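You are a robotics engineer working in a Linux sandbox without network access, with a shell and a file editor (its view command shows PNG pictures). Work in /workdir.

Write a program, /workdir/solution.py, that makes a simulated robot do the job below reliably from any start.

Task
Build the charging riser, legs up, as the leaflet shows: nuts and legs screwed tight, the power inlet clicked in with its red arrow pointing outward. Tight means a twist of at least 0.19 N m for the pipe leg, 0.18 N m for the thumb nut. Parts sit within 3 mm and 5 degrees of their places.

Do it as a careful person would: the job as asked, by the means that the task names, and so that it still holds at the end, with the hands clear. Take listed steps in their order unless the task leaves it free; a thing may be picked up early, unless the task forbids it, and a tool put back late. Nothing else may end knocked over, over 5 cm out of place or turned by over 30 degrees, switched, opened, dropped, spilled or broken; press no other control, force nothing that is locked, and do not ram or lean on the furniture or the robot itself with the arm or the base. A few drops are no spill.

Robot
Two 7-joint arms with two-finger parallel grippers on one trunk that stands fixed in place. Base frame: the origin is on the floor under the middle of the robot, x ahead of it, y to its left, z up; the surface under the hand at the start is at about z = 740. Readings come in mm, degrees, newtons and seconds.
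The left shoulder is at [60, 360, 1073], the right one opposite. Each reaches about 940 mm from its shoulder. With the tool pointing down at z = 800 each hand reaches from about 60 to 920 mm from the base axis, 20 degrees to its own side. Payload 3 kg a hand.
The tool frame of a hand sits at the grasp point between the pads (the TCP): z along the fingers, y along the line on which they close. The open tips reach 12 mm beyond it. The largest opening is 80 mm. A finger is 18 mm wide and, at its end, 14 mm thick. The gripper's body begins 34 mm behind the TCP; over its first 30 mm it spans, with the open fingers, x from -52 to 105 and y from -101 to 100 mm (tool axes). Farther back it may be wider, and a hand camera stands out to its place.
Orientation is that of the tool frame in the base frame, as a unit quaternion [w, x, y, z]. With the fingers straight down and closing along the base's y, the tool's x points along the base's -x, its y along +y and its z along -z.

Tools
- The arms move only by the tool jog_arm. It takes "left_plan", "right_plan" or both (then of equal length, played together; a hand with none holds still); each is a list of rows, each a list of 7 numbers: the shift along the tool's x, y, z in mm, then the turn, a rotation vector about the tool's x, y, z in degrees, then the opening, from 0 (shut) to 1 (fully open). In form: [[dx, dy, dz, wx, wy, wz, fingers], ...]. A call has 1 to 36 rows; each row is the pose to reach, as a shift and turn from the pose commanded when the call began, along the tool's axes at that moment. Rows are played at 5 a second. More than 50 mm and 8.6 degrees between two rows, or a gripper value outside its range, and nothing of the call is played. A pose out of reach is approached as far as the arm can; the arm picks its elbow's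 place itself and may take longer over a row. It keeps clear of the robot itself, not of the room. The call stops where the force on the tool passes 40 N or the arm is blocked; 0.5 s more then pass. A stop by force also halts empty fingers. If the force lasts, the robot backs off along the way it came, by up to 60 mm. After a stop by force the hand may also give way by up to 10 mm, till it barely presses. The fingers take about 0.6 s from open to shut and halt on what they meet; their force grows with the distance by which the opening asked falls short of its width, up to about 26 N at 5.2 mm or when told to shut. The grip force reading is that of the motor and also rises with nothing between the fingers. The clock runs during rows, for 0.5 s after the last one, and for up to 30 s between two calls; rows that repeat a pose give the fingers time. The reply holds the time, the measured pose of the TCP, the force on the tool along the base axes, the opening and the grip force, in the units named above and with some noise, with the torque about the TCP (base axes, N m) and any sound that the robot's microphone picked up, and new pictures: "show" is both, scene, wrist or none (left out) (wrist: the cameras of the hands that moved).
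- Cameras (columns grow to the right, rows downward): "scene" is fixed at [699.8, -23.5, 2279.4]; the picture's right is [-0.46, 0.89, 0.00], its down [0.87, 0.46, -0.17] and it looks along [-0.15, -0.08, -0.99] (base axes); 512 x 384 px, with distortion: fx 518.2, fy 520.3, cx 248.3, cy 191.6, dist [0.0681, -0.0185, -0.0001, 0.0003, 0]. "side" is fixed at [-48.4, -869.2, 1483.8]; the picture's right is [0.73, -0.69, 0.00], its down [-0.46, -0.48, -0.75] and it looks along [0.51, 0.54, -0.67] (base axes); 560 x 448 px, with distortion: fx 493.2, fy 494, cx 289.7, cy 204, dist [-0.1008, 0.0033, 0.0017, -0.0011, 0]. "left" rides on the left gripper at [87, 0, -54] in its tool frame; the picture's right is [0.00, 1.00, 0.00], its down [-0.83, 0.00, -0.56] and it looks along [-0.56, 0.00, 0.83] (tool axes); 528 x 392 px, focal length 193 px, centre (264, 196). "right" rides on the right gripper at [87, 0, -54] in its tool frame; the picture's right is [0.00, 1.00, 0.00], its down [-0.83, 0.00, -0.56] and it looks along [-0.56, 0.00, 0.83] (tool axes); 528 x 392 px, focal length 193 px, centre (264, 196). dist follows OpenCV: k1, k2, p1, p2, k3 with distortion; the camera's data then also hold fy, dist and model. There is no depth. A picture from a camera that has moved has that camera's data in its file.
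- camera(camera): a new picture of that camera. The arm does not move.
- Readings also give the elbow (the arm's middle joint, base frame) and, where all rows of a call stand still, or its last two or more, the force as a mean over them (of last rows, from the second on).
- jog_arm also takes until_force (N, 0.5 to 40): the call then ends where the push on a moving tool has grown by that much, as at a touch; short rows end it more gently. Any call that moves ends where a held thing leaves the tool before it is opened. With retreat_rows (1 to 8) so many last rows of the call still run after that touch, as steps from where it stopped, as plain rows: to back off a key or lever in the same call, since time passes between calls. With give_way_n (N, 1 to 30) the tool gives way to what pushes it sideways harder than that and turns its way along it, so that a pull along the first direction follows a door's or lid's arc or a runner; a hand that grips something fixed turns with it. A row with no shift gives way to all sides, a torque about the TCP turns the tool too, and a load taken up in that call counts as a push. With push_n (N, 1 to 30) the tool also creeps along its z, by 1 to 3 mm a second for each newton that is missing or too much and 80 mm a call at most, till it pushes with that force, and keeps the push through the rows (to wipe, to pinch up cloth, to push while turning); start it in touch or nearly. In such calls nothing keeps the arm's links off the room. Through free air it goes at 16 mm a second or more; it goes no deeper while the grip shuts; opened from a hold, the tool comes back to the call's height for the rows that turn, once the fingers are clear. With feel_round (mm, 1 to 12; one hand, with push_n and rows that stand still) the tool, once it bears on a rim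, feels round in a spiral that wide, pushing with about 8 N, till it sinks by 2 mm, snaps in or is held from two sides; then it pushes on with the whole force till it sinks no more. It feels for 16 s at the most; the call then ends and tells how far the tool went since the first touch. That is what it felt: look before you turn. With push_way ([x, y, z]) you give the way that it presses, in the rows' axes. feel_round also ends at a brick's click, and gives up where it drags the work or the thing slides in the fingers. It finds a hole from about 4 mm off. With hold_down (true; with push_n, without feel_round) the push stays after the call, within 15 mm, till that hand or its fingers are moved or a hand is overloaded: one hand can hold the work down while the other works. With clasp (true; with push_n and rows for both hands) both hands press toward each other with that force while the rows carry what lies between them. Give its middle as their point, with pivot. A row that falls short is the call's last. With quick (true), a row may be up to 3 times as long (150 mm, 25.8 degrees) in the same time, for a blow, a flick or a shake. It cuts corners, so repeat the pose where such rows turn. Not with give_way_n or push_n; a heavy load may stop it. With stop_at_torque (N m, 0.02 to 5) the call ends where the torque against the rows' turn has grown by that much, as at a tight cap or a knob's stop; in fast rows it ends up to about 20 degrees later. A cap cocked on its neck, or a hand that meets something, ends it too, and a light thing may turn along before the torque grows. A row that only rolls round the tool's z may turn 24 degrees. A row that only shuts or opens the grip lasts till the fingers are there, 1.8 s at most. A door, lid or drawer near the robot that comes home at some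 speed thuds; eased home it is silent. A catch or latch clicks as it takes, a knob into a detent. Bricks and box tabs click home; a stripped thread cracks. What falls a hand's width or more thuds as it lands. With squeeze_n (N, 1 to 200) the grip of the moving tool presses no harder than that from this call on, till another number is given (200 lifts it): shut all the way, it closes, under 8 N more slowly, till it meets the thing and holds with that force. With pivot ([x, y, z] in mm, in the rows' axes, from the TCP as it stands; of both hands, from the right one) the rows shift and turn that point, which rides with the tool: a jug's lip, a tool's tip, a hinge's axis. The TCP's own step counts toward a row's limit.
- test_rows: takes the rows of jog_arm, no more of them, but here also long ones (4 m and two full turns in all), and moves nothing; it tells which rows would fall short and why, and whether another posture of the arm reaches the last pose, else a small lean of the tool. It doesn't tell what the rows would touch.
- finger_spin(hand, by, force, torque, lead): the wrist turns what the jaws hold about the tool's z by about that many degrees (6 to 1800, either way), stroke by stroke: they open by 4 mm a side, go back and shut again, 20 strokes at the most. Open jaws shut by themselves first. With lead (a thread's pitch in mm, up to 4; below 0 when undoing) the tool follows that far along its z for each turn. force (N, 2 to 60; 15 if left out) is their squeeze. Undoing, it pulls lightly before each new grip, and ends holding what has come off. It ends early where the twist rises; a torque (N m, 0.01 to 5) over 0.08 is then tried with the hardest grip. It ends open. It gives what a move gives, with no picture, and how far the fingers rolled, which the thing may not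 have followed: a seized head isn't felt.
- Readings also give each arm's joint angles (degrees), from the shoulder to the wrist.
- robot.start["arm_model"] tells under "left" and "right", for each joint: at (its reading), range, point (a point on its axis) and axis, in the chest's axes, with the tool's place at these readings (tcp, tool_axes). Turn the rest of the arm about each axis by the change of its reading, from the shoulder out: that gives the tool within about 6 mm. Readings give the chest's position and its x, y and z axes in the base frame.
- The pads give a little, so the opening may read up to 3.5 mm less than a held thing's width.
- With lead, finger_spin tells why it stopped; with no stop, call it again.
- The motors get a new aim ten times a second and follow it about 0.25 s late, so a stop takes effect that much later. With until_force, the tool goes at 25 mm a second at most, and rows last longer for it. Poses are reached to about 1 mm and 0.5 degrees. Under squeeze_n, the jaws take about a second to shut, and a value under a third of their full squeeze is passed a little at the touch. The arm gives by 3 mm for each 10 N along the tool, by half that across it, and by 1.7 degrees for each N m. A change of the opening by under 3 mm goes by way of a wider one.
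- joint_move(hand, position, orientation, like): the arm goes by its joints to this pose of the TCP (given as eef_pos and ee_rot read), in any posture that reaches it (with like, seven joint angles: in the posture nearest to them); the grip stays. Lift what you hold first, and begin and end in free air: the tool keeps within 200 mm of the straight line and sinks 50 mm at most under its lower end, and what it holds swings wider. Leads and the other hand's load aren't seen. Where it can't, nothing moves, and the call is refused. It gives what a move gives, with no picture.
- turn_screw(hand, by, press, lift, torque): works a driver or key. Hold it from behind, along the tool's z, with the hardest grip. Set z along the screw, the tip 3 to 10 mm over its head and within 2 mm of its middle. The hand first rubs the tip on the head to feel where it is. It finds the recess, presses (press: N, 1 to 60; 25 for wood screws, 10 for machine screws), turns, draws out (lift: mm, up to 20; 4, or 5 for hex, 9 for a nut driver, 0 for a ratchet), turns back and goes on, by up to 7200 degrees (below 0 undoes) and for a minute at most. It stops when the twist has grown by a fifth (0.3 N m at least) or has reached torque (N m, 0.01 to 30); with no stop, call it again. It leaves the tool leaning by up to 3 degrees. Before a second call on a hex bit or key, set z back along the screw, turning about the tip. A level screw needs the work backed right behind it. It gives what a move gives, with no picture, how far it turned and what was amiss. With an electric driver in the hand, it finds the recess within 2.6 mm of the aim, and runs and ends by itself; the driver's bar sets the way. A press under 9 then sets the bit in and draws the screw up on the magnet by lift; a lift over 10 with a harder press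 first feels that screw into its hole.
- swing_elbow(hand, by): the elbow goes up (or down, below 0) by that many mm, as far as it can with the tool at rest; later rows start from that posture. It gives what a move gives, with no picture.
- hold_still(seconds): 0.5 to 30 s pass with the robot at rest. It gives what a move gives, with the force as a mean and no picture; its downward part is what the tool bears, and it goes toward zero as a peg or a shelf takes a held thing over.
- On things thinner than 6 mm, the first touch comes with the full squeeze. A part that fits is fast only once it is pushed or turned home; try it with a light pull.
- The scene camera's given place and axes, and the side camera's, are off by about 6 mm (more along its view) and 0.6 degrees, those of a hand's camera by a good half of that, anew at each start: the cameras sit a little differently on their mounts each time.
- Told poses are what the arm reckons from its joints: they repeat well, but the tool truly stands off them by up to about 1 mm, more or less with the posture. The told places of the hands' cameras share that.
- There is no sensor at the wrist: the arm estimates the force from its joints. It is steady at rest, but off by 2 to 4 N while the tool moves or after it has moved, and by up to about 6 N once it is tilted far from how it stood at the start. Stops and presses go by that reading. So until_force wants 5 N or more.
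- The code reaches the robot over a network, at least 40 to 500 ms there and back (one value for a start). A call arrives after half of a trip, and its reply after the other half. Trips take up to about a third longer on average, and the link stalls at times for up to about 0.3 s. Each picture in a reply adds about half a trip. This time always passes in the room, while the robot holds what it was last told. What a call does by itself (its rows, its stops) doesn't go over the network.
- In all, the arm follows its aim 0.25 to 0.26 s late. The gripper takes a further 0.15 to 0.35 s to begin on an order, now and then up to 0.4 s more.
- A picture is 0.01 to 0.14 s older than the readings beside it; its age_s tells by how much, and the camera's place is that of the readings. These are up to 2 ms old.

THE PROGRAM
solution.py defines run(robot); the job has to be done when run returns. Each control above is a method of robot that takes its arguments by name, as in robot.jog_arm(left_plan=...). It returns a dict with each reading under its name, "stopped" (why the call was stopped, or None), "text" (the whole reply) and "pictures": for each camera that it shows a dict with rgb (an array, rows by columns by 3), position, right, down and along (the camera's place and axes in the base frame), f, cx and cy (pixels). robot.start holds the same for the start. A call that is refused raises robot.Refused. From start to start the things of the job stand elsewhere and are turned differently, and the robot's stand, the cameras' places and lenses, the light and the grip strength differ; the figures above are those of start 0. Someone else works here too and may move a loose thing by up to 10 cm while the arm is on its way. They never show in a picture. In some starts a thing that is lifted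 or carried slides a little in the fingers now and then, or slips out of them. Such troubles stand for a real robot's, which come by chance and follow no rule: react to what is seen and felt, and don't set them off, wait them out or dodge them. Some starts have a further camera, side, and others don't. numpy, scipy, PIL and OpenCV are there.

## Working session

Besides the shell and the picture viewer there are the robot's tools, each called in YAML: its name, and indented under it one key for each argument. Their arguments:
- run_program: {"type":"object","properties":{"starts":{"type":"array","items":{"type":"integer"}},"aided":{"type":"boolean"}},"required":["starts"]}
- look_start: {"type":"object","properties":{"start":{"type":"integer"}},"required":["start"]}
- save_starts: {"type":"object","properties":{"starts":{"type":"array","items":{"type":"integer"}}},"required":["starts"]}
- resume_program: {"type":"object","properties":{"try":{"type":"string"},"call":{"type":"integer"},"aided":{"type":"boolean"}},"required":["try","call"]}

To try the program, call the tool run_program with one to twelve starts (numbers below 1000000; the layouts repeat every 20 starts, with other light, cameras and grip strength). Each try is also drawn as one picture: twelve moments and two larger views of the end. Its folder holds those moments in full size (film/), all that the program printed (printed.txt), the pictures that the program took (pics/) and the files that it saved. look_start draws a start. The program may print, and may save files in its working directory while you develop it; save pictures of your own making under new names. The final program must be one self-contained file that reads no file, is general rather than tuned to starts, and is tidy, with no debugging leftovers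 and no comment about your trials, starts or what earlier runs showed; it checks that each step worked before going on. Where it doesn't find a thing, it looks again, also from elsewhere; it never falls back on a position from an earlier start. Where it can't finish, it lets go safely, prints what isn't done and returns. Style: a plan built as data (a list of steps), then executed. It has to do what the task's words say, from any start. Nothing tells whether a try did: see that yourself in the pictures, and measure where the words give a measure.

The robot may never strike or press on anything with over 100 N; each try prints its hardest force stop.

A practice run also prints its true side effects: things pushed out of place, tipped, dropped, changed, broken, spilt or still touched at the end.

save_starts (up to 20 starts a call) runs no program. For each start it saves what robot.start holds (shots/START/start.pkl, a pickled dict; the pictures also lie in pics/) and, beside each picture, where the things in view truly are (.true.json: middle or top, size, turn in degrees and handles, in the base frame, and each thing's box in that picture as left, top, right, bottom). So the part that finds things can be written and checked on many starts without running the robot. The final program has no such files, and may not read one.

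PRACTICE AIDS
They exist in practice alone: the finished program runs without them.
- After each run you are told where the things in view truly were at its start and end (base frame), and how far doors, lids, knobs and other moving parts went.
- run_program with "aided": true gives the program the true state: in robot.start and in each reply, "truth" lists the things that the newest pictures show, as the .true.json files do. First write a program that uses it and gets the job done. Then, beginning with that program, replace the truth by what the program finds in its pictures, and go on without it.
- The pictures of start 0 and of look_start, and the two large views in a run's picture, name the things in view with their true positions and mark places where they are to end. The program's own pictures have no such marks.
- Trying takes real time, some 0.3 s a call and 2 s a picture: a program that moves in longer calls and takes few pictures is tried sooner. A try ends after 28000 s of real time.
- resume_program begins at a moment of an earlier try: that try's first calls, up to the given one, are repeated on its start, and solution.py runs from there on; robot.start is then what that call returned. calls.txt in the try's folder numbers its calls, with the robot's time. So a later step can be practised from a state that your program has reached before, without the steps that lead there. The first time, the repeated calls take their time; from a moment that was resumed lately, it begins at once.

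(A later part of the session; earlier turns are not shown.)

run_program:
  starts: [29,32,33,34,35,36,37,38,39,40,41,65]
  aided: true

```text
start 29: the program ran to its end; ended at 1625 s after 906 calls; force stops 0; side effects: none; picture: runs/025_start29/film.png
truly, at the start (base frame, mm): leg flange middle [375.0, 198.0, 750.0], turned -99.0 degrees; foot glide middle [634.0, 281.0, 754.0], turned 112.0 degrees; leg flange middle [359.0, 79.0, 750.0], turned -97.0 degrees; foot glide middle [686.0, 482.0, 754.0], turned 47.0 degrees; leg flange middle [363.0, -26.0, 750.0], turned -95.0 degrees; foot glide middle [784.0, 364.0, 754.0], turned -132.0 degrees; leg flange middle [335.0, -135.0, 750.0], turned -96.0 degrees; foot glide middle [555.0, 496.0, 754.0], turned -123.0 degrees; charging coil unit middle [335.0, -473.0, 747.0], turned 126.0 degrees; foam pad middle [581.0, -407.0, 744.0], turned 114.0 degrees; charging coil unit middle [314.0, -384.0, 747.0], turned 25.0 degrees; foam pad middle [350.0, -236.0, 744.0], turned 65.0 degrees; cover plate middle [510.0, -285.0, 754.0], turned -6.0 degrees; pipe leg middle [428.0, 428.0, 817.0], turned -96.0 degrees; pipe leg middle [506.0, 420.0, 817.0], turned -96.0 degrees; pipe leg middle [584.0, 412.0, 817.0], turned -96.0 degrees
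truly, at the end (base frame, mm): leg flange middle [586.0, 174.0, 781.0], turned -98.0 degrees; foot glide middle [569.0, -145.0, 890.0], turned 72.0 degrees; leg flange middle [466.0, -139.0, 781.0], turned -97.0 degrees; foot glide middle [587.0, 175.0, 890.0], turned -24.0 degrees; leg flange middle [570.0, -145.0, 781.0], turned -95.0 degrees; foot glide middle [466.0, -140.0, 890.0], turned 168.0 degrees; leg flange middle [483.0, 179.0, 781.0], turned -75.0 degrees; foot glide middle [483.0, 180.0, 890.0], turned 153.0 degrees; charging coil unit middle [524.0, -15.0, 754.0], turned 177.0 degrees; foam pad middle [525.0, -15.0, 766.0], turned 177.0 degrees; charging coil unit middle [529.0, 51.0, 754.0], turned 87.0 degrees; foam pad middle [528.0, 50.0, 766.0], turned 87.0 degrees; cover plate middle [527.0, 17.0, 773.0], turned 87.0 degrees; pipe leg middle [483.0, 180.0, 833.0], turned -131.0 degrees; pipe leg middle [466.0, -140.0, 833.0], turned -172.0 degrees; pipe leg middle [587.0, 174.0, 833.0], turned -144.0 degrees
0/13:61 5/23:68 6/4:77 8/3:41 10/10:26 18/14:78 19/13:92 []

start 32: the program crashed; ended at 1440 s after 746 calls; force stops 0; side effects: riser leg1 is still touched; picture: runs/025_start32/film.png
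truly, at the start (base frame, mm): leg flange middle [406.0, 145.0, 750.0], turned 87.0 degrees; foot glide middle [431.0, 277.0, 754.0], turned -48.0 degrees; leg flange middle [426.0, 39.0, 750.0], turned -96.0 degrees; foot glide middle [595.0, 231.0, 754.0], turned 117.0 degrees; leg flange middle [414.0, -70.0, 750.0], turned -96.0 degrees; foot glide middle [493.0, 249.0, 754.0], turned 24.0 degrees; leg flange middle [388.0, -179.0, 750.0], turned 134.0 degrees; foot glide middle [626.0, 431.0, 754.0], turned -12.0 degrees; charging coil unit middle [387.0, -325.0, 747.0], turned -53.0 degrees; foam pad middle [622.0, -437.0, 744.0], turned -119.0 degrees; charging coil unit middle [483.0, -496.0, 747.0], turned 77.0 degrees; foam pad middle [758.0, -398.0, 744.0], turned 173.0 degrees; cover plate middle [560.0, -335.0, 754.0], turned -6.0 degrees; pipe leg middle [479.0, 378.0, 817.0], turned -96.0 degrees; pipe leg middle [556.0, 369.0, 817.0], turned -96.0 degrees; pipe leg middle [634.0, 361.0, 817.0], turned -96.0 degrees
truly, at the end (base frame, mm): leg flange middle [644.0, 121.0, 781.0], turned 66.0 degrees; foot glide middle [431.0, 277.0, 754.0], turned -48.0 degrees; leg flange middle [540.0, 133.0, 781.0], turned -96.0 degrees; foot glide middle [628.0, 214.0, 754.0], turned 117.0 degrees; leg flange middle [506.0, -186.0, 781.0], turned -116.0 degrees; foot glide middle [493.0, 249.0, 754.0], turned 24.0 degrees; leg flange middle [609.0, -196.0, 781.0], turned 117.0 degrees; foot glide middle [626.0, 431.0, 754.0], turned -12.0 degrees; charging coil unit middle [579.0, 1.0, 754.0], turned -6.0 degrees; foam pad middle [571.0, -64.0, 766.0], turned -96.0 degrees; charging coil unit middle [571.0, -65.0, 754.0], turned 173.0 degrees; foam pad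 middle [577.0, 2.0, 766.0], turned 174.0 degrees; cover plate middle [575.0, -32.0, 773.0], turned 84.0 degrees; pipe leg middle [505.0, -186.0, 833.0], turned -154.0 degrees; pipe leg middle [548.0, 389.0, 1070.0], turned -35.0 degrees; pipe leg middle [547.0, -295.0, 753.0], turned -121.0 degrees
5/23:54 6/10:83 7/10:142 9/13:17 12/16:69 13/7:77 14/12:STUCK a pipe leg could not be fitted []
Traceback (most recent call last):
  File "solution.py", line 1797, in run
    A.withdraw()
    ~~~~~~~~~~^^
  File "solution.py", line 1738, in withdraw
    self.free_hand(PLAN[len(self.bench.fitted)])
    ~~~~~~~~~~~~~~^^^^^^^^^^^^^^^^^^^^^^^^^^^^^^
  File "solution.py", line 1712, in free_hand
    self.set_down(step)
    ~~~~~~~~~~~~~^^^^^^
  File "solution.py", line 1525, in set_down
    self.travel(raised(place, 18) @ most_upright(arm.load, arm.opening) @ inv(arm.load.pose))
    ~~~~~~~~~~~^^^^^^^^^^^^^^^^^^^^^^^^^^^^^^^^^^^^^^^^^^^^^^^^^^^^^^^^^^^^^^^^^^^^^^^^^^^^^^
  File "solution.py", line 1248, in travel
    arm.follow(ascent + line(start, end, roll=arm.roll_to(goal)) + [end], jaws)
    ~~~~~~~~~~^^^^^^^^^^^^^^^^^^^^^^^^^^^^^^^^^^^^^^^^^^^^^^^^^^^^^^^^^^^^^^^^^
  File "solution.py", line 705, in follow
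    return any(self.play(poses[first:first + MOST_ROWS], jaws, **options)
  File "solution.py", line 705, in <genexpr>
    return any(self.play(poses[first:first + MOST_ROWS], jaws, **options)
               ~~~~~~~~~^^^^^^^^^^^^^^^^^^^^^^^^^^^^^^^^^^^^^^^^^^^^^^^^^
  File "solution.py", line 1774, in play
    return _play(self, poses, jaws, **options)
  File "solution.py", line 701, in play
    raise Shortfall(f"the {self.side} arm {'was stopped' if stopped else 'fell short'}")
<run_path>.Shortfall: the left arm fell short

start 33: the program ran to its end; ended at 1001 s after 397 calls; force stops 0; side effects: none; picture: runs/025_start33/film.png
truly, at the start (base frame, mm): leg flange middle [483.0, 145.0, 750.0], turned -102.0 degrees; foot glide middle [577.0, 444.0, 754.0], turned 36.0 degrees; leg flange middle [461.0, 34.0, 750.0], turned -104.0 degrees; foot glide middle [528.0, 238.0, 754.0], turned -105.0 degrees; leg flange middle [448.0, -84.0, 750.0], turned -97.0 degrees; foot glide middle [658.0, 234.0, 754.0], turned -68.0 degrees; leg flange middle [453.0, -179.0, 750.0], turned -96.0 degrees; foot glide middle [842.0, 241.0, 754.0], turned -86.0 degrees; charging coil unit middle [417.0, -264.0, 747.0], turned 4.0 degrees; foam pad middle [607.0, -474.0, 744.0], turned -50.0 degrees; charging coil unit middle [446.0, -451.0, 747.0], turned -162.0 degrees; foam pad middle [849.0, -419.0, 744.0], turned -33.0 degrees; cover plate middle [610.0, -335.0, 754.0], turned -6.0 degrees; pipe leg middle [528.0, 378.0, 817.0], turned -96.0 degrees; pipe leg middle [606.0, 370.0, 817.0], turned -96.0 degrees; pipe leg middle [684.0, 362.0, 817.0], turned -96.0 degrees
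truly, at the end (base frame, mm): leg flange middle [483.0, 145.0, 750.0], turned -102.0 degrees; foot glide middle [577.0, 444.0, 754.0], turned 36.0 degrees; leg flange middle [461.0, 34.0, 750.0], turned -104.0 degrees; foot glide middle [528.0, 238.0, 754.0], turned -105.0 degrees; leg flange middle [448.0, -84.0, 750.0], turned -97.0 degrees; foot glide middle [658.0, 234.0, 754.0], turned -68.0 degrees; leg flange middle [453.0, -179.0, 750.0], turned -96.0 degrees; foot glide middle [842.0, 241.0, 754.0], turned -86.0 degrees; charging coil unit middle [631.0, -73.0, 754.0], turned -1.0 degrees; foam pad middle [631.0, -73.0, 766.0], turned -1.0 degrees; charging coil unit middle [633.0, -7.0, 754.0], turned -91.0 degrees; foam pad middle [634.0, -6.0, 766.0], turned -1.0 degrees; cover plate middle [673.0, -152.0, 773.0], turned 57.0 degrees; pipe leg middle [528.0, 378.0, 817.0], turned -96.0 degrees; pipe leg middle [606.0, 370.0, 817.0], turned -96.0 degrees; pipe leg middle [684.0, 362.0, 817.0], turned -96.0 degrees
2/15:30 5/23:STUCK a cover plate could not be fitted []

start 34: the program ran to its end; ended at 2358 s after 972 calls; force stops 0; side effects: none; picture: runs/025_start34/film.png
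truly, at the start (base frame, mm): leg flange middle [394.0, 30.0, 750.0], turned 129.0 degrees; foot glide middle [616.0, 237.0, 754.0], turned 8.0 degrees; leg flange middle [453.0, 258.0, 750.0], turned -141.0 degrees; foot glide middle [718.0, 226.0, 754.0], turned 53.0 degrees; leg flange middle [393.0, -84.0, 750.0], turned -161.0 degrees; foot glide middle [789.0, 198.0, 754.0], turned -65.0 degrees; leg flange middle [381.0, -209.0, 750.0], turned -113.0 degrees; foot glide middle [887.0, 355.0, 754.0], turned -17.0 degrees; charging coil unit middle [412.0, -311.0, 747.0], turned -166.0 degrees; foam pad middle [478.0, -424.0, 744.0], turned 84.0 degrees; charging coil unit middle [363.0, -438.0, 747.0], turned -132.0 degrees; foam pad middle [674.0, -491.0, 744.0], turned 61.0 degrees; cover plate middle [560.0, -335.0, 754.0], turned -6.0 degrees; pipe leg middle [478.0, 378.0, 817.0], turned -96.0 degrees; pipe leg middle [556.0, 370.0, 817.0], turned -96.0 degrees; pipe leg middle [634.0, 362.0, 817.0], turned -96.0 degrees
truly, at the end (base frame, mm): leg flange middle [536.0, 136.0, 781.0], turned 129.0 degrees; foot glide middle [504.0, -182.0, 890.0], turned -31.0 degrees; leg flange middle [640.0, 125.0, 781.0], turned -161.0 degrees; foot glide middle [640.0, 125.0, 890.0], turned 34.0 degrees; leg flange middle [504.0, -181.0, 781.0], turned 179.0 degrees; foot glide middle [607.0, -193.0, 890.0], turned -105.0 degrees; leg flange middle [607.0, -193.0, 781.0], turned -113.0 degrees; foot glide middle [536.0, 136.0, 890.0], turned -22.0 degrees; charging coil unit middle [568.0, -60.0, 754.0], turned -96.0 degrees; foam pad middle [575.0, 5.0, 766.0], turned 84.0 degrees; charging coil unit middle [575.0, 5.0, 754.0], turned -96.0 degrees; foam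 pad middle [568.0, -60.0, 766.0], turned 84.0 degrees; cover plate middle [571.0, -28.0, 773.0], turned 84.0 degrees; pipe leg middle [537.0, 136.0, 833.0], turned -148.0 degrees; pipe leg middle [503.0, -182.0, 833.0], turned -153.0 degrees; pipe leg middle [640.0, 125.0, 833.0], turned -116.0 degrees
2/5:70 3/3:45 5/23:68 6/18:100 7/14:117 8/18:17 9/17:17 18/7:60 19/14:95 []

start 35: the program ran to its end; ended at 1704 s after 884 calls; force stops 0; side effects: none; picture: runs/025_start35/film.png
truly, at the start (base frame, mm): leg flange middle [370.0, 160.0, 750.0], turned -101.0 degrees; foot glide middle [643.0, 416.0, 754.0], turned -139.0 degrees; leg flange middle [376.0, 39.0, 750.0], turned -96.0 degrees; foot glide middle [765.0, 205.0, 754.0], turned -33.0 degrees; leg flange middle [325.0, -76.0, 750.0], turned -2.0 degrees; foot glide middle [744.0, 407.0, 754.0], turned -6.0 degrees; leg flange middle [315.0, -260.0, 750.0], turned -81.0 degrees; foot glide middle [380.0, 243.0, 754.0], turned -178.0 degrees; charging coil unit middle [459.0, -482.0, 747.0], turned -28.0 degrees; foam pad middle [630.0, -327.0, 744.0], turned 25.0 degrees; charging coil unit middle [323.0, -446.0, 747.0], turned -31.0 degrees; foam pad middle [563.0, -480.0, 744.0], turned -133.0 degrees; cover plate middle [510.0, -335.0, 754.0], turned -6.0 degrees; pipe leg middle [428.0, 378.0, 817.0], turned -96.0 degrees; pipe leg middle [506.0, 370.0, 817.0], turned -96.0 degrees; pipe leg middle [584.0, 362.0, 817.0], turned -96.0 degrees
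truly, at the end (base frame, mm): leg flange middle [586.0, 122.0, 781.0], turned -100.0 degrees; foot glide middle [586.0, 122.0, 890.0], turned -159.0 degrees; leg flange middle [467.0, -192.0, 781.0], turned -97.0 degrees; foot glide middle [570.0, -197.0, 890.0], turned -73.0 degrees; leg flange middle [571.0, -197.0, 781.0], turned 17.0 degrees; foot glide middle [482.0, 127.0, 890.0], turned 142.0 degrees; leg flange middle [483.0, 127.0, 781.0], turned -61.0 degrees; foot glide middle [467.0, -192.0, 890.0], turned 141.0 degrees; charging coil unit middle [529.0, -1.0, 754.0], turned -3.0 degrees; charging coil unit middle [525.0, -67.0, 754.0], turned -2.0 degrees; foam pad middle [525.0, -66.0, 766.0], turned -93.0 degrees; cover plate middle [526.0, -35.0, 773.0], turned 87.0 degrees; pipe leg middle [482.0, 128.0, 833.0], turned -117.0 degrees; pipe leg middle [467.0, -192.0, 833.0], turned -144.0 degrees; pipe leg middle [586.0, 123.0, 833.0], turned -127.0 degrees; pipe leg middle [571.0, -197.0, 833.0], turned -146.0 degrees
0/6:60 5/23:68 7/8:74 12/3:61 14/17:34 15/8:67 18/11:64 []

start 36: the program crashed; ended at 1441 s after 614 calls; force stops 0; side effects: riser nut0 is still touched; picture: runs/025_start36/film.png
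truly, at the start (base frame, mm): leg flange middle [381.0, 158.0, 750.0], turned -97.0 degrees; foot glide middle [468.0, 249.0, 754.0], turned 30.0 degrees; leg flange middle [368.0, 35.0, 750.0], turned -93.0 degrees; foot glide middle [452.0, 439.0, 754.0], turned -34.0 degrees; leg flange middle [364.0, -70.0, 750.0], turned -96.0 degrees; foot glide middle [523.0, 238.0, 754.0], turned -77.0 degrees; leg flange middle [325.0, -174.0, 750.0], turned -35.0 degrees; foot glide middle [765.0, 284.0, 754.0], turned -44.0 degrees; charging coil unit middle [345.0, -351.0, 747.0], turned -87.0 degrees; foam pad middle [333.0, -455.0, 744.0], turned 152.0 degrees; charging coil unit middle [426.0, -491.0, 747.0], turned -133.0 degrees; foam pad middle [655.0, -342.0, 744.0], turned 93.0 degrees; cover plate middle [510.0, -335.0, 754.0], turned -6.0 degrees; pipe leg middle [428.0, 378.0, 817.0], turned -96.0 degrees; pipe leg middle [506.0, 370.0, 817.0], turned -96.0 degrees; pipe leg middle [584.0, 362.0, 817.0], turned -96.0 degrees
truly, at the end (base frame, mm): leg flange middle [380.0, 159.0, 750.0], turned -97.0 degrees; foot glide middle [468.0, 249.0, 754.0], turned 30.0 degrees; leg flange middle [368.0, 35.0, 750.0], turned -93.0 degrees; foot glide middle [452.0, 439.0, 754.0], turned -34.0 degrees; leg flange middle [364.0, -70.0, 750.0], turned -96.0 degrees; foot glide middle [523.0, 238.0, 754.0], turned -77.0 degrees; leg flange middle [325.0, -174.0, 750.0], turned -35.0 degrees; foot glide middle [765.0, 284.0, 754.0], turned -44.0 degrees; charging coil unit middle [531.0, -3.0, 754.0], turned -92.0 degrees; foam pad middle [531.0, -3.0, 766.0], turned 178.0 degrees; charging coil unit middle [528.0, -69.0, 754.0], turned -92.0 degrees; foam pad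 middle [529.0, -70.0, 766.0], turned 178.0 degrees; cover plate middle [530.0, -37.0, 773.0], turned 88.0 degrees; pipe leg middle [428.0, 378.0, 817.0], turned -96.0 degrees; pipe leg middle [506.0, 370.0, 817.0], turned -96.0 degrees; pipe leg middle [584.0, 362.0, 817.0], turned -96.0 degrees
2/13:39 4/4:50 5/23:161 7/7:STUCK a thumb nut could not be fitted []
Traceback (most recent call last):
  File "solution.py", line 1797, in run
    A.withdraw()
    ~~~~~~~~~~^^
  File "solution.py", line 1738, in withdraw
    self.free_hand(PLAN[len(self.bench.fitted)])
    ~~~~~~~~~~~~~~^^^^^^^^^^^^^^^^^^^^^^^^^^^^^^
  File "solution.py", line 1712, in free_hand
    self.set_down(step)
    ~~~~~~~~~~~~~^^^^^^
  File "solution.py", line 1525, in set_down
    self.travel(raised(place, 18) @ most_upright(arm.load, arm.opening) @ inv(arm.load.pose))
    ~~~~~~~~~~~^^^^^^^^^^^^^^^^^^^^^^^^^^^^^^^^^^^^^^^^^^^^^^^^^^^^^^^^^^^^^^^^^^^^^^^^^^^^^^
  File "solution.py", line 1248, in travel
    arm.follow(ascent + line(start, end, roll=arm.roll_to(goal)) + [end], jaws)
    ~~~~~~~~~~^^^^^^^^^^^^^^^^^^^^^^^^^^^^^^^^^^^^^^^^^^^^^^^^^^^^^^^^^^^^^^^^^
  File "solution.py", line 705, in follow
    return any(self.play(poses[first:first + MOST_ROWS], jaws, **options)
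  File "solution.py", line 705, in <genexpr>
    return any(self.play(poses[first:first + MOST_ROWS], jaws, **options)
               ~~~~~~~~~^^^^^^^^^^^^^^^^^^^^^^^^^^^^^^^^^^^^^^^^^^^^^^^^^
  File "solution.py", line 1774, in play
    return _play(self, poses, jaws, **options)
  File "solution.py", line 701, in play
    raise Shortfall(f"the {self.side} arm {'was stopped' if stopped else 'fell short'}")
<run_path>.Shortfall: the right arm fell short

start 37: the program ran to its end; ended at 1320 s after 569 calls; force stops 7, the hardest at 57 N; side effects: none; picture: runs/025_start37/film.png
truly, at the start (base frame, mm): leg flange middle [489.0, 239.0, 750.0], turned -100.0 degrees; foot glide middle [628.0, 584.0, 754.0], turned -110.0 degrees; leg flange middle [467.0, 118.0, 750.0], turned -96.0 degrees; foot glide middle [837.0, 197.0, 754.0], turned -68.0 degrees; leg flange middle [430.0, -42.0, 750.0], turned -102.0 degrees; foot glide middle [918.0, 292.0, 754.0], turned -95.0 degrees; leg flange middle [447.0, -154.0, 750.0], turned -112.0 degrees; foot glide middle [782.0, 490.0, 754.0], turned 75.0 degrees; charging coil unit middle [457.0, -315.0, 747.0], turned 92.0 degrees; foam pad middle [760.0, -465.0, 744.0], turned -170.0 degrees; charging coil unit middle [424.0, -471.0, 747.0], turned 26.0 degrees; foam pad middle [631.0, -366.0, 744.0], turned -149.0 degrees; cover plate middle [610.0, -285.0, 754.0], turned -6.0 degrees; pipe leg middle [528.0, 428.0, 817.0], turned -96.0 degrees; pipe leg middle [606.0, 420.0, 817.0], turned -96.0 degrees; pipe leg middle [684.0, 412.0, 817.0], turned -96.0 degrees
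truly, at the end (base frame, mm): leg flange middle [489.0, 239.0, 750.0], turned -100.0 degrees; foot glide middle [555.0, 647.0, 754.0], turned -120.0 degrees; leg flange middle [467.0, 118.0, 750.0], turned -96.0 degrees; foot glide middle [837.0, 197.0, 754.0], turned -68.0 degrees; leg flange middle [430.0, -42.0, 750.0], turned -102.0 degrees; foot glide middle [918.0, 292.0, 754.0], turned -95.0 degrees; leg flange middle [447.0, -154.0, 750.0], turned -112.0 degrees; foot glide middle [798.0, 501.0, 754.0], turned 98.0 degrees; charging coil unit middle [626.0, -20.0, 754.0], turned 176.0 degrees; foam pad middle [626.0, -19.0, 766.0], turned -94.0 degrees; charging coil unit middle [631.0, 46.0, 754.0], turned 86.0 degrees; foam pad middle [630.0, 46.0, 766.0], turned -94.0 degrees; cover plate middle [629.0, 13.0, 773.0], turned 86.0 degrees; pipe leg middle [528.0, 428.0, 817.0], turned -96.0 degrees; pipe leg middle [607.0, 420.0, 817.0], turned -98.0 degrees; pipe leg middle [560.0, 609.0, 753.0], turned -41.0 degrees
1/7:41 5/23:78 6/8:110 7/4:STUCK a thumb nut could not be fitted []

start 38: the program ran to its end; ended at 1767 s after 889 calls; force stops 0; side effects: none; picture: runs/025_start38/film.png
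truly, at the start (base frame, mm): leg flange middle [423.0, 96.0, 750.0], turned -91.0 degrees; foot glide middle [456.0, 190.0, 754.0], turned 25.0 degrees; leg flange middle [413.0, -2.0, 750.0], turned -95.0 degrees; foot glide middle [841.0, 306.0, 754.0], turned -136.0 degrees; leg flange middle [403.0, -119.0, 750.0], turned -97.0 degrees; foot glide middle [395.0, 191.0, 754.0], turned -76.0 degrees; leg flange middle [397.0, -244.0, 750.0], turned -107.0 degrees; foot glide middle [796.0, 221.0, 754.0], turned 78.0 degrees; charging coil unit middle [398.0, -343.0, 747.0], turned -125.0 degrees; foam pad middle [511.0, -518.0, 744.0], turned -79.0 degrees; charging coil unit middle [380.0, -510.0, 747.0], turned -132.0 degrees; foam pad middle [709.0, -506.0, 744.0], turned -101.0 degrees; cover plate middle [560.0, -385.0, 754.0], turned -6.0 degrees; pipe leg middle [478.0, 328.0, 817.0], turned -96.0 degrees; pipe leg middle [556.0, 320.0, 817.0], turned -96.0 degrees; pipe leg middle [634.0, 312.0, 817.0], turned -96.0 degrees
truly, at the end (base frame, mm): leg flange middle [641.0, 75.0, 781.0], turned -111.0 degrees; foot glide middle [505.0, -232.0, 890.0], turned -15.0 degrees; leg flange middle [538.0, 86.0, 781.0], turned -95.0 degrees; foot glide middle [539.0, 86.0, 890.0], turned -86.0 degrees; leg flange middle [506.0, -232.0, 781.0], turned -117.0 degrees; foot glide middle [608.0, -243.0, 890.0], turned -116.0 degrees; leg flange middle [608.0, -242.0, 781.0], turned -107.0 degrees; foot glide middle [642.0, 74.0, 890.0], turned 69.0 degrees; charging coil unit middle [577.0, -46.0, 754.0], turned -96.0 degrees; foam pad middle [569.0, -112.0, 766.0], turned 84.0 degrees; charging coil unit middle [570.0, -111.0, 754.0], turned -96.0 degrees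; foam pad middle [576.0, -45.0, 766.0], turned -6.0 degrees; cover plate middle [573.0, -79.0, 773.0], turned 84.0 degrees; pipe leg middle [539.0, 86.0, 833.0], turned -135.0 degrees; pipe leg middle [505.0, -232.0, 833.0], turned -141.0 degrees; pipe leg middle [642.0, 75.0, 833.0], turned -139.0 degrees
1/18:34 2/10:43 5/23:67 7/6:96 13/13:76 18/11:82 19/15:79 []

start 39: the program ran to its end; ended at 1206 s after 554 calls; force stops 0; side effects: none; picture: runs/025_start39/film.png
truly, at the start (base frame, mm): leg flange middle [486.0, 37.0, 750.0], turned -101.0 degrees; foot glide middle [856.0, 199.0, 754.0], turned -155.0 degrees; leg flange middle [468.0, -66.0, 750.0], turned -102.0 degrees; foot glide middle [538.0, 139.0, 754.0], turned 99.0 degrees; leg flange middle [447.0, -211.0, 750.0], turned -103.0 degrees; foot glide middle [624.0, 137.0, 754.0], turned 120.0 degrees; leg flange middle [428.0, -382.0, 750.0], turned 49.0 degrees; foot glide middle [853.0, 311.0, 754.0], turned -140.0 degrees; charging coil unit middle [803.0, -393.0, 747.0], turned -97.0 degrees; foam pad middle [404.0, -573.0, 744.0], turned 110.0 degrees; charging coil unit middle [532.0, -554.0, 747.0], turned -2.0 degrees; foam pad middle [651.0, -622.0, 744.0], turned 30.0 degrees; cover plate middle [610.0, -435.0, 754.0], turned -6.0 degrees; pipe leg middle [529.0, 278.0, 817.0], turned -96.0 degrees; pipe leg middle [606.0, 270.0, 817.0], turned -96.0 degrees; pipe leg middle [684.0, 262.0, 817.0], turned -96.0 degrees
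truly, at the end (base frame, mm): leg flange middle [486.0, 37.0, 750.0], turned -101.0 degrees; foot glide middle [856.0, 199.0, 754.0], turned -155.0 degrees; leg flange middle [468.0, -66.0, 750.0], turned -102.0 degrees; foot glide middle [538.0, 139.0, 754.0], turned 99.0 degrees; leg flange middle [447.0, -211.0, 750.0], turned -103.0 degrees; foot glide middle [612.0, 169.0, 754.0], turned 115.0 degrees; leg flange middle [428.0, -382.0, 750.0], turned 49.0 degrees; foot glide middle [853.0, 311.0, 754.0], turned -140.0 degrees; charging coil unit middle [623.0, -164.0, 754.0], turned -6.0 degrees; foam pad middle [623.0, -165.0, 766.0], turned 174.0 degrees; foam pad middle [630.0, -98.0, 766.0], turned 84.0 degrees; cover plate middle [627.0, -131.0, 773.0], turned 84.0 degrees; pipe leg middle [529.0, 278.0, 817.0], turned -96.0 degrees; pipe leg middle [606.0, 270.0, 817.0], turned -96.0 degrees; pipe leg middle [684.0, 262.0, 817.0], turned -96.0 degrees; pipe leg middle [761.0, 253.0, 817.0], turned -96.0 degrees
0/5:74 5/23:63 7/12:STUCK no thumb nut is to be seen []

start 40: the program ran to its end; ended at 1395 s after 712 calls; force stops 0; side effects: none; picture: runs/025_start40/film.png
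truly, at the start (base frame, mm): leg flange middle [374.0, 35.0, 750.0], turned -93.0 degrees; foot glide middle [388.0, 147.0, 754.0], turned 138.0 degrees; leg flange middle [372.0, -72.0, 750.0], turned -102.0 degrees; foot glide middle [360.0, 218.0, 754.0], turned -178.0 degrees; leg flange middle [365.0, -170.0, 750.0], turned -96.0 degrees; foot glide middle [569.0, 132.0, 754.0], turned 32.0 degrees; leg flange middle [426.0, -558.0, 750.0], turned 90.0 degrees; foot glide middle [611.0, 388.0, 754.0], turned 45.0 degrees; charging coil unit middle [332.0, -377.0, 747.0], turned 48.0 degrees; foam pad middle [735.0, -553.0, 744.0], turned -144.0 degrees; charging coil unit middle [351.0, -655.0, 747.0], turned -153.0 degrees; foam pad middle [518.0, -631.0, 744.0], turned 137.0 degrees; cover plate middle [510.0, -435.0, 754.0], turned -6.0 degrees; pipe leg middle [429.0, 278.0, 817.0], turned -96.0 degrees; pipe leg middle [506.0, 270.0, 817.0], turned -96.0 degrees; pipe leg middle [584.0, 262.0, 817.0], turned -96.0 degrees
truly, at the end (base frame, mm): leg flange middle [595.0, 21.0, 781.0], turned -113.0 degrees; foot glide middle [388.0, 147.0, 754.0], turned 138.0 degrees; leg flange middle [458.0, -287.0, 781.0], turned -142.0 degrees; foot glide middle [360.0, 218.0, 754.0], turned -178.0 degrees; leg flange middle [562.0, -297.0, 781.0], turned -87.0 degrees; foot glide middle [569.0, 132.0, 754.0], turned 32.0 degrees; leg flange middle [492.0, 32.0, 781.0], turned 170.0 degrees; foot glide middle [611.0, 388.0, 754.0], turned 45.0 degrees; foam pad middle [523.0, -166.0, 766.0], turned -6.0 degrees; charging coil unit middle [523.0, -165.0, 754.0], turned -96.0 degrees; foam pad middle [529.0, -99.0, 766.0], turned 174.0 degrees; cover plate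 middle [525.0, -133.0, 773.0], turned 84.0 degrees; pipe leg middle [429.0, 278.0, 817.0], turned -96.0 degrees; pipe leg middle [540.0, 50.0, 784.0], turned 175.0 degrees; pipe leg middle [584.0, 262.0, 817.0], turned -96.0 degrees; pipe leg middle [661.0, 253.0, 817.0], turned -96.0 degrees
2/13:55 5/23:52 8/5:65 10/13:25 12/11:STUCK a pipe leg could not be fitted []

start 41: the program ran to its end; ended at 1875 s after 882 calls; force stops 0; side effects: none; picture: runs/025_start41/film.png
truly, at the start (base frame, mm): leg flange middle [391.0, 197.0, 750.0], turned 179.0 degrees; foot glide middle [718.0, 248.0, 754.0], turned -63.0 degrees; leg flange middle [369.0, -11.0, 750.0], turned -100.0 degrees; foot glide middle [502.0, 410.0, 754.0], turned 71.0 degrees; leg flange middle [341.0, -121.0, 750.0], turned 20.0 degrees; foot glide middle [365.0, 311.0, 754.0], turned 150.0 degrees; leg flange middle [343.0, -223.0, 750.0], turned -92.0 degrees; foot glide middle [432.0, 421.0, 754.0], turned -69.0 degrees; charging coil unit middle [424.0, -576.0, 747.0], turned -38.0 degrees; foam pad middle [714.0, -513.0, 744.0], turned 127.0 degrees; charging coil unit middle [339.0, -363.0, 747.0], turned 32.0 degrees; foam pad middle [534.0, -468.0, 744.0], turned -32.0 degrees; cover plate middle [510.0, -385.0, 754.0], turned -6.0 degrees; pipe leg middle [428.0, 328.0, 817.0], turned -96.0 degrees; pipe leg middle [506.0, 320.0, 817.0], turned -96.0 degrees; pipe leg middle [584.0, 312.0, 817.0], turned -96.0 degrees
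truly, at the end (base frame, mm): leg flange middle [588.0, 71.0, 781.0], turned 157.0 degrees; foot glide middle [587.0, 71.0, 890.0], turned -83.0 degrees; leg flange middle [469.0, -243.0, 781.0], turned -141.0 degrees; foot glide middle [572.0, -248.0, 890.0], turned -27.0 degrees; leg flange middle [572.0, -248.0, 781.0], turned -2.0 degrees; foot glide middle [483.0, 76.0, 890.0], turned 130.0 degrees; leg flange middle [483.0, 76.0, 781.0], turned -52.0 degrees; foot glide middle [468.0, -243.0, 890.0], turned -128.0 degrees; charging coil unit middle [526.0, -118.0, 754.0], turned -3.0 degrees; foam pad middle [529.0, -52.0, 766.0], turned 177.0 degrees; charging coil unit middle [529.0, -52.0, 754.0], turned 87.0 degrees; foam pad middle [526.0, -118.0, 766.0], turned -3.0 degrees; cover plate middle [528.0, -86.0, 773.0], turned 87.0 degrees; pipe leg middle [572.0, -248.0, 833.0], turned -147.0 degrees; pipe leg middle [468.0, -243.0, 833.0], turned -150.0 degrees; pipe leg middle [587.0, 71.0, 833.0], turned -136.0 degrees
0/6:45 4/11:63 5/23:108 6/10:72 8/17:20 11/4:43 18/17:25 19/8:54 []

start 65: the program ran to its end; ended at 2257 s after 1043 calls; force stops 0; side effects: none; picture: runs/025_start65/film.png
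truly, at the start (base frame, mm): leg flange middle [431.0, 155.0, 750.0], turned -100.0 degrees; foot glide middle [551.0, 231.0, 754.0], turned -82.0 degrees; leg flange middle [412.0, 53.0, 750.0], turned -97.0 degrees; foot glide middle [412.0, 331.0, 754.0], turned -151.0 degrees; leg flange middle [399.0, -52.0, 750.0], turned 166.0 degrees; foot glide middle [633.0, 506.0, 754.0], turned -93.0 degrees; leg flange middle [391.0, -230.0, 750.0], turned -97.0 degrees; foot glide middle [714.0, 453.0, 754.0], turned 38.0 degrees; charging coil unit middle [361.0, -381.0, 747.0], turned 28.0 degrees; foam pad middle [732.0, -347.0, 744.0], turned 94.0 degrees; charging coil unit middle [779.0, -439.0, 747.0], turned 46.0 degrees; foam pad middle [446.0, -393.0, 744.0], turned 150.0 degrees; cover plate middle [560.0, -335.0, 754.0], turned -6.0 degrees; pipe leg middle [478.0, 378.0, 817.0], turned -96.0 degrees; pipe leg middle [556.0, 370.0, 817.0], turned -96.0 degrees; pipe leg middle [634.0, 362.0, 817.0], turned -96.0 degrees
truly, at the end (base frame, mm): leg flange middle [643.0, 124.0, 781.0], turned -100.0 degrees; foot glide middle [551.0, 231.0, 754.0], turned -82.0 degrees; leg flange middle [504.0, -183.0, 781.0], turned -97.0 degrees; foot glide middle [412.0, 331.0, 754.0], turned -151.0 degrees; leg flange middle [607.0, -194.0, 781.0], turned 166.0 degrees; foot glide middle [633.0, 506.0, 754.0], turned -93.0 degrees; leg flange middle [540.0, 135.0, 781.0], turned -77.0 degrees; foot glide middle [714.0, 453.0, 754.0], turned 38.0 degrees; charging coil unit middle [578.0, 4.0, 754.0], turned -6.0 degrees; foam pad middle [577.0, 3.0, 766.0], turned 84.0 degrees; charging coil unit middle [570.0, -62.0, 754.0], turned 83.0 degrees; foam pad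 middle [570.0, -61.0, 766.0], turned 173.0 degrees; cover plate middle [574.0, -30.0, 773.0], turned 84.0 degrees; pipe leg middle [643.0, 123.0, 833.0], turned -140.0 degrees; pipe leg middle [503.0, -183.0, 833.0], turned -153.0 degrees; pipe leg middle [607.0, -195.0, 833.0], turned -132.0 degrees
0/10:90 4/17:30 5/23:68 6/3:75 7/17:91 8/14:25 9/3:40 12/17:192 14/17:34 15/15:STUCK no pipe leg is to be seen []
```

```bash
cd /workdir && ls && wc -l src/*.py && cat build.py && cat tr.sh && ls runs | tail -15
```

```text
build.py
pics
runs
shots
solution.py
src
src_bak1
src_bak2
src_bak3
src_bak4
start0
tmp
tr.sh
   114 src/a_geometry.py
   110 src/b_kit.py
   298 src/c_vision.py
   234 src/d_arm.py
    27 src/dev.py
   254 src/e_bench.py
    55 src/exp10.py
    38 src/exp11.py
    22 src/exp2.py
    32 src/exp3.py
    22 src/exp4.py
    42 src/exp5.py
    23 src/exp6.py
    43 src/exp7.py
    40 src/exp8.py
    31 src/exp9.py
    31 src/explib.py
   722 src/f_work.py
  2138 total
import sys,re
final='final' in sys.argv
parts=['a_geometry']+([] if final else ['dev'])+['b_kit','c_vision','d_arm','e_bench','f_work']+[a for a in sys.argv[1:] if a.startswith('exp')]
s=''.join(open(f'/workdir/src/{p}.py').read() for p in parts)
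if final: s=''.join(l for l in s.splitlines(True) if '#DEV' not in l)
compile(s,'solution.py','exec')
open('/workdir/solution.py','w').write(s);print(len(s.splitlines()),'lines')
#!/bin/bash
# tr.sh run start fromstep tostep [notes]
awk "/STEP $3 /{f=1} /STEP $4 /{f=0} f" runs/$1_start$2/trace.txt | sed 's/ j [-0-9 ]*/ /; s/  */ /g; s/stopped in row //; s/(.* hand): //' | cut -c1-${W:-200}
024_start29
024_start30
024_start31
025_start29
025_start32
025_start33
025_start34
025_start35
025_start36
025_start37
025_start38
025_start39
025_start40
025_start41
025_start65
```

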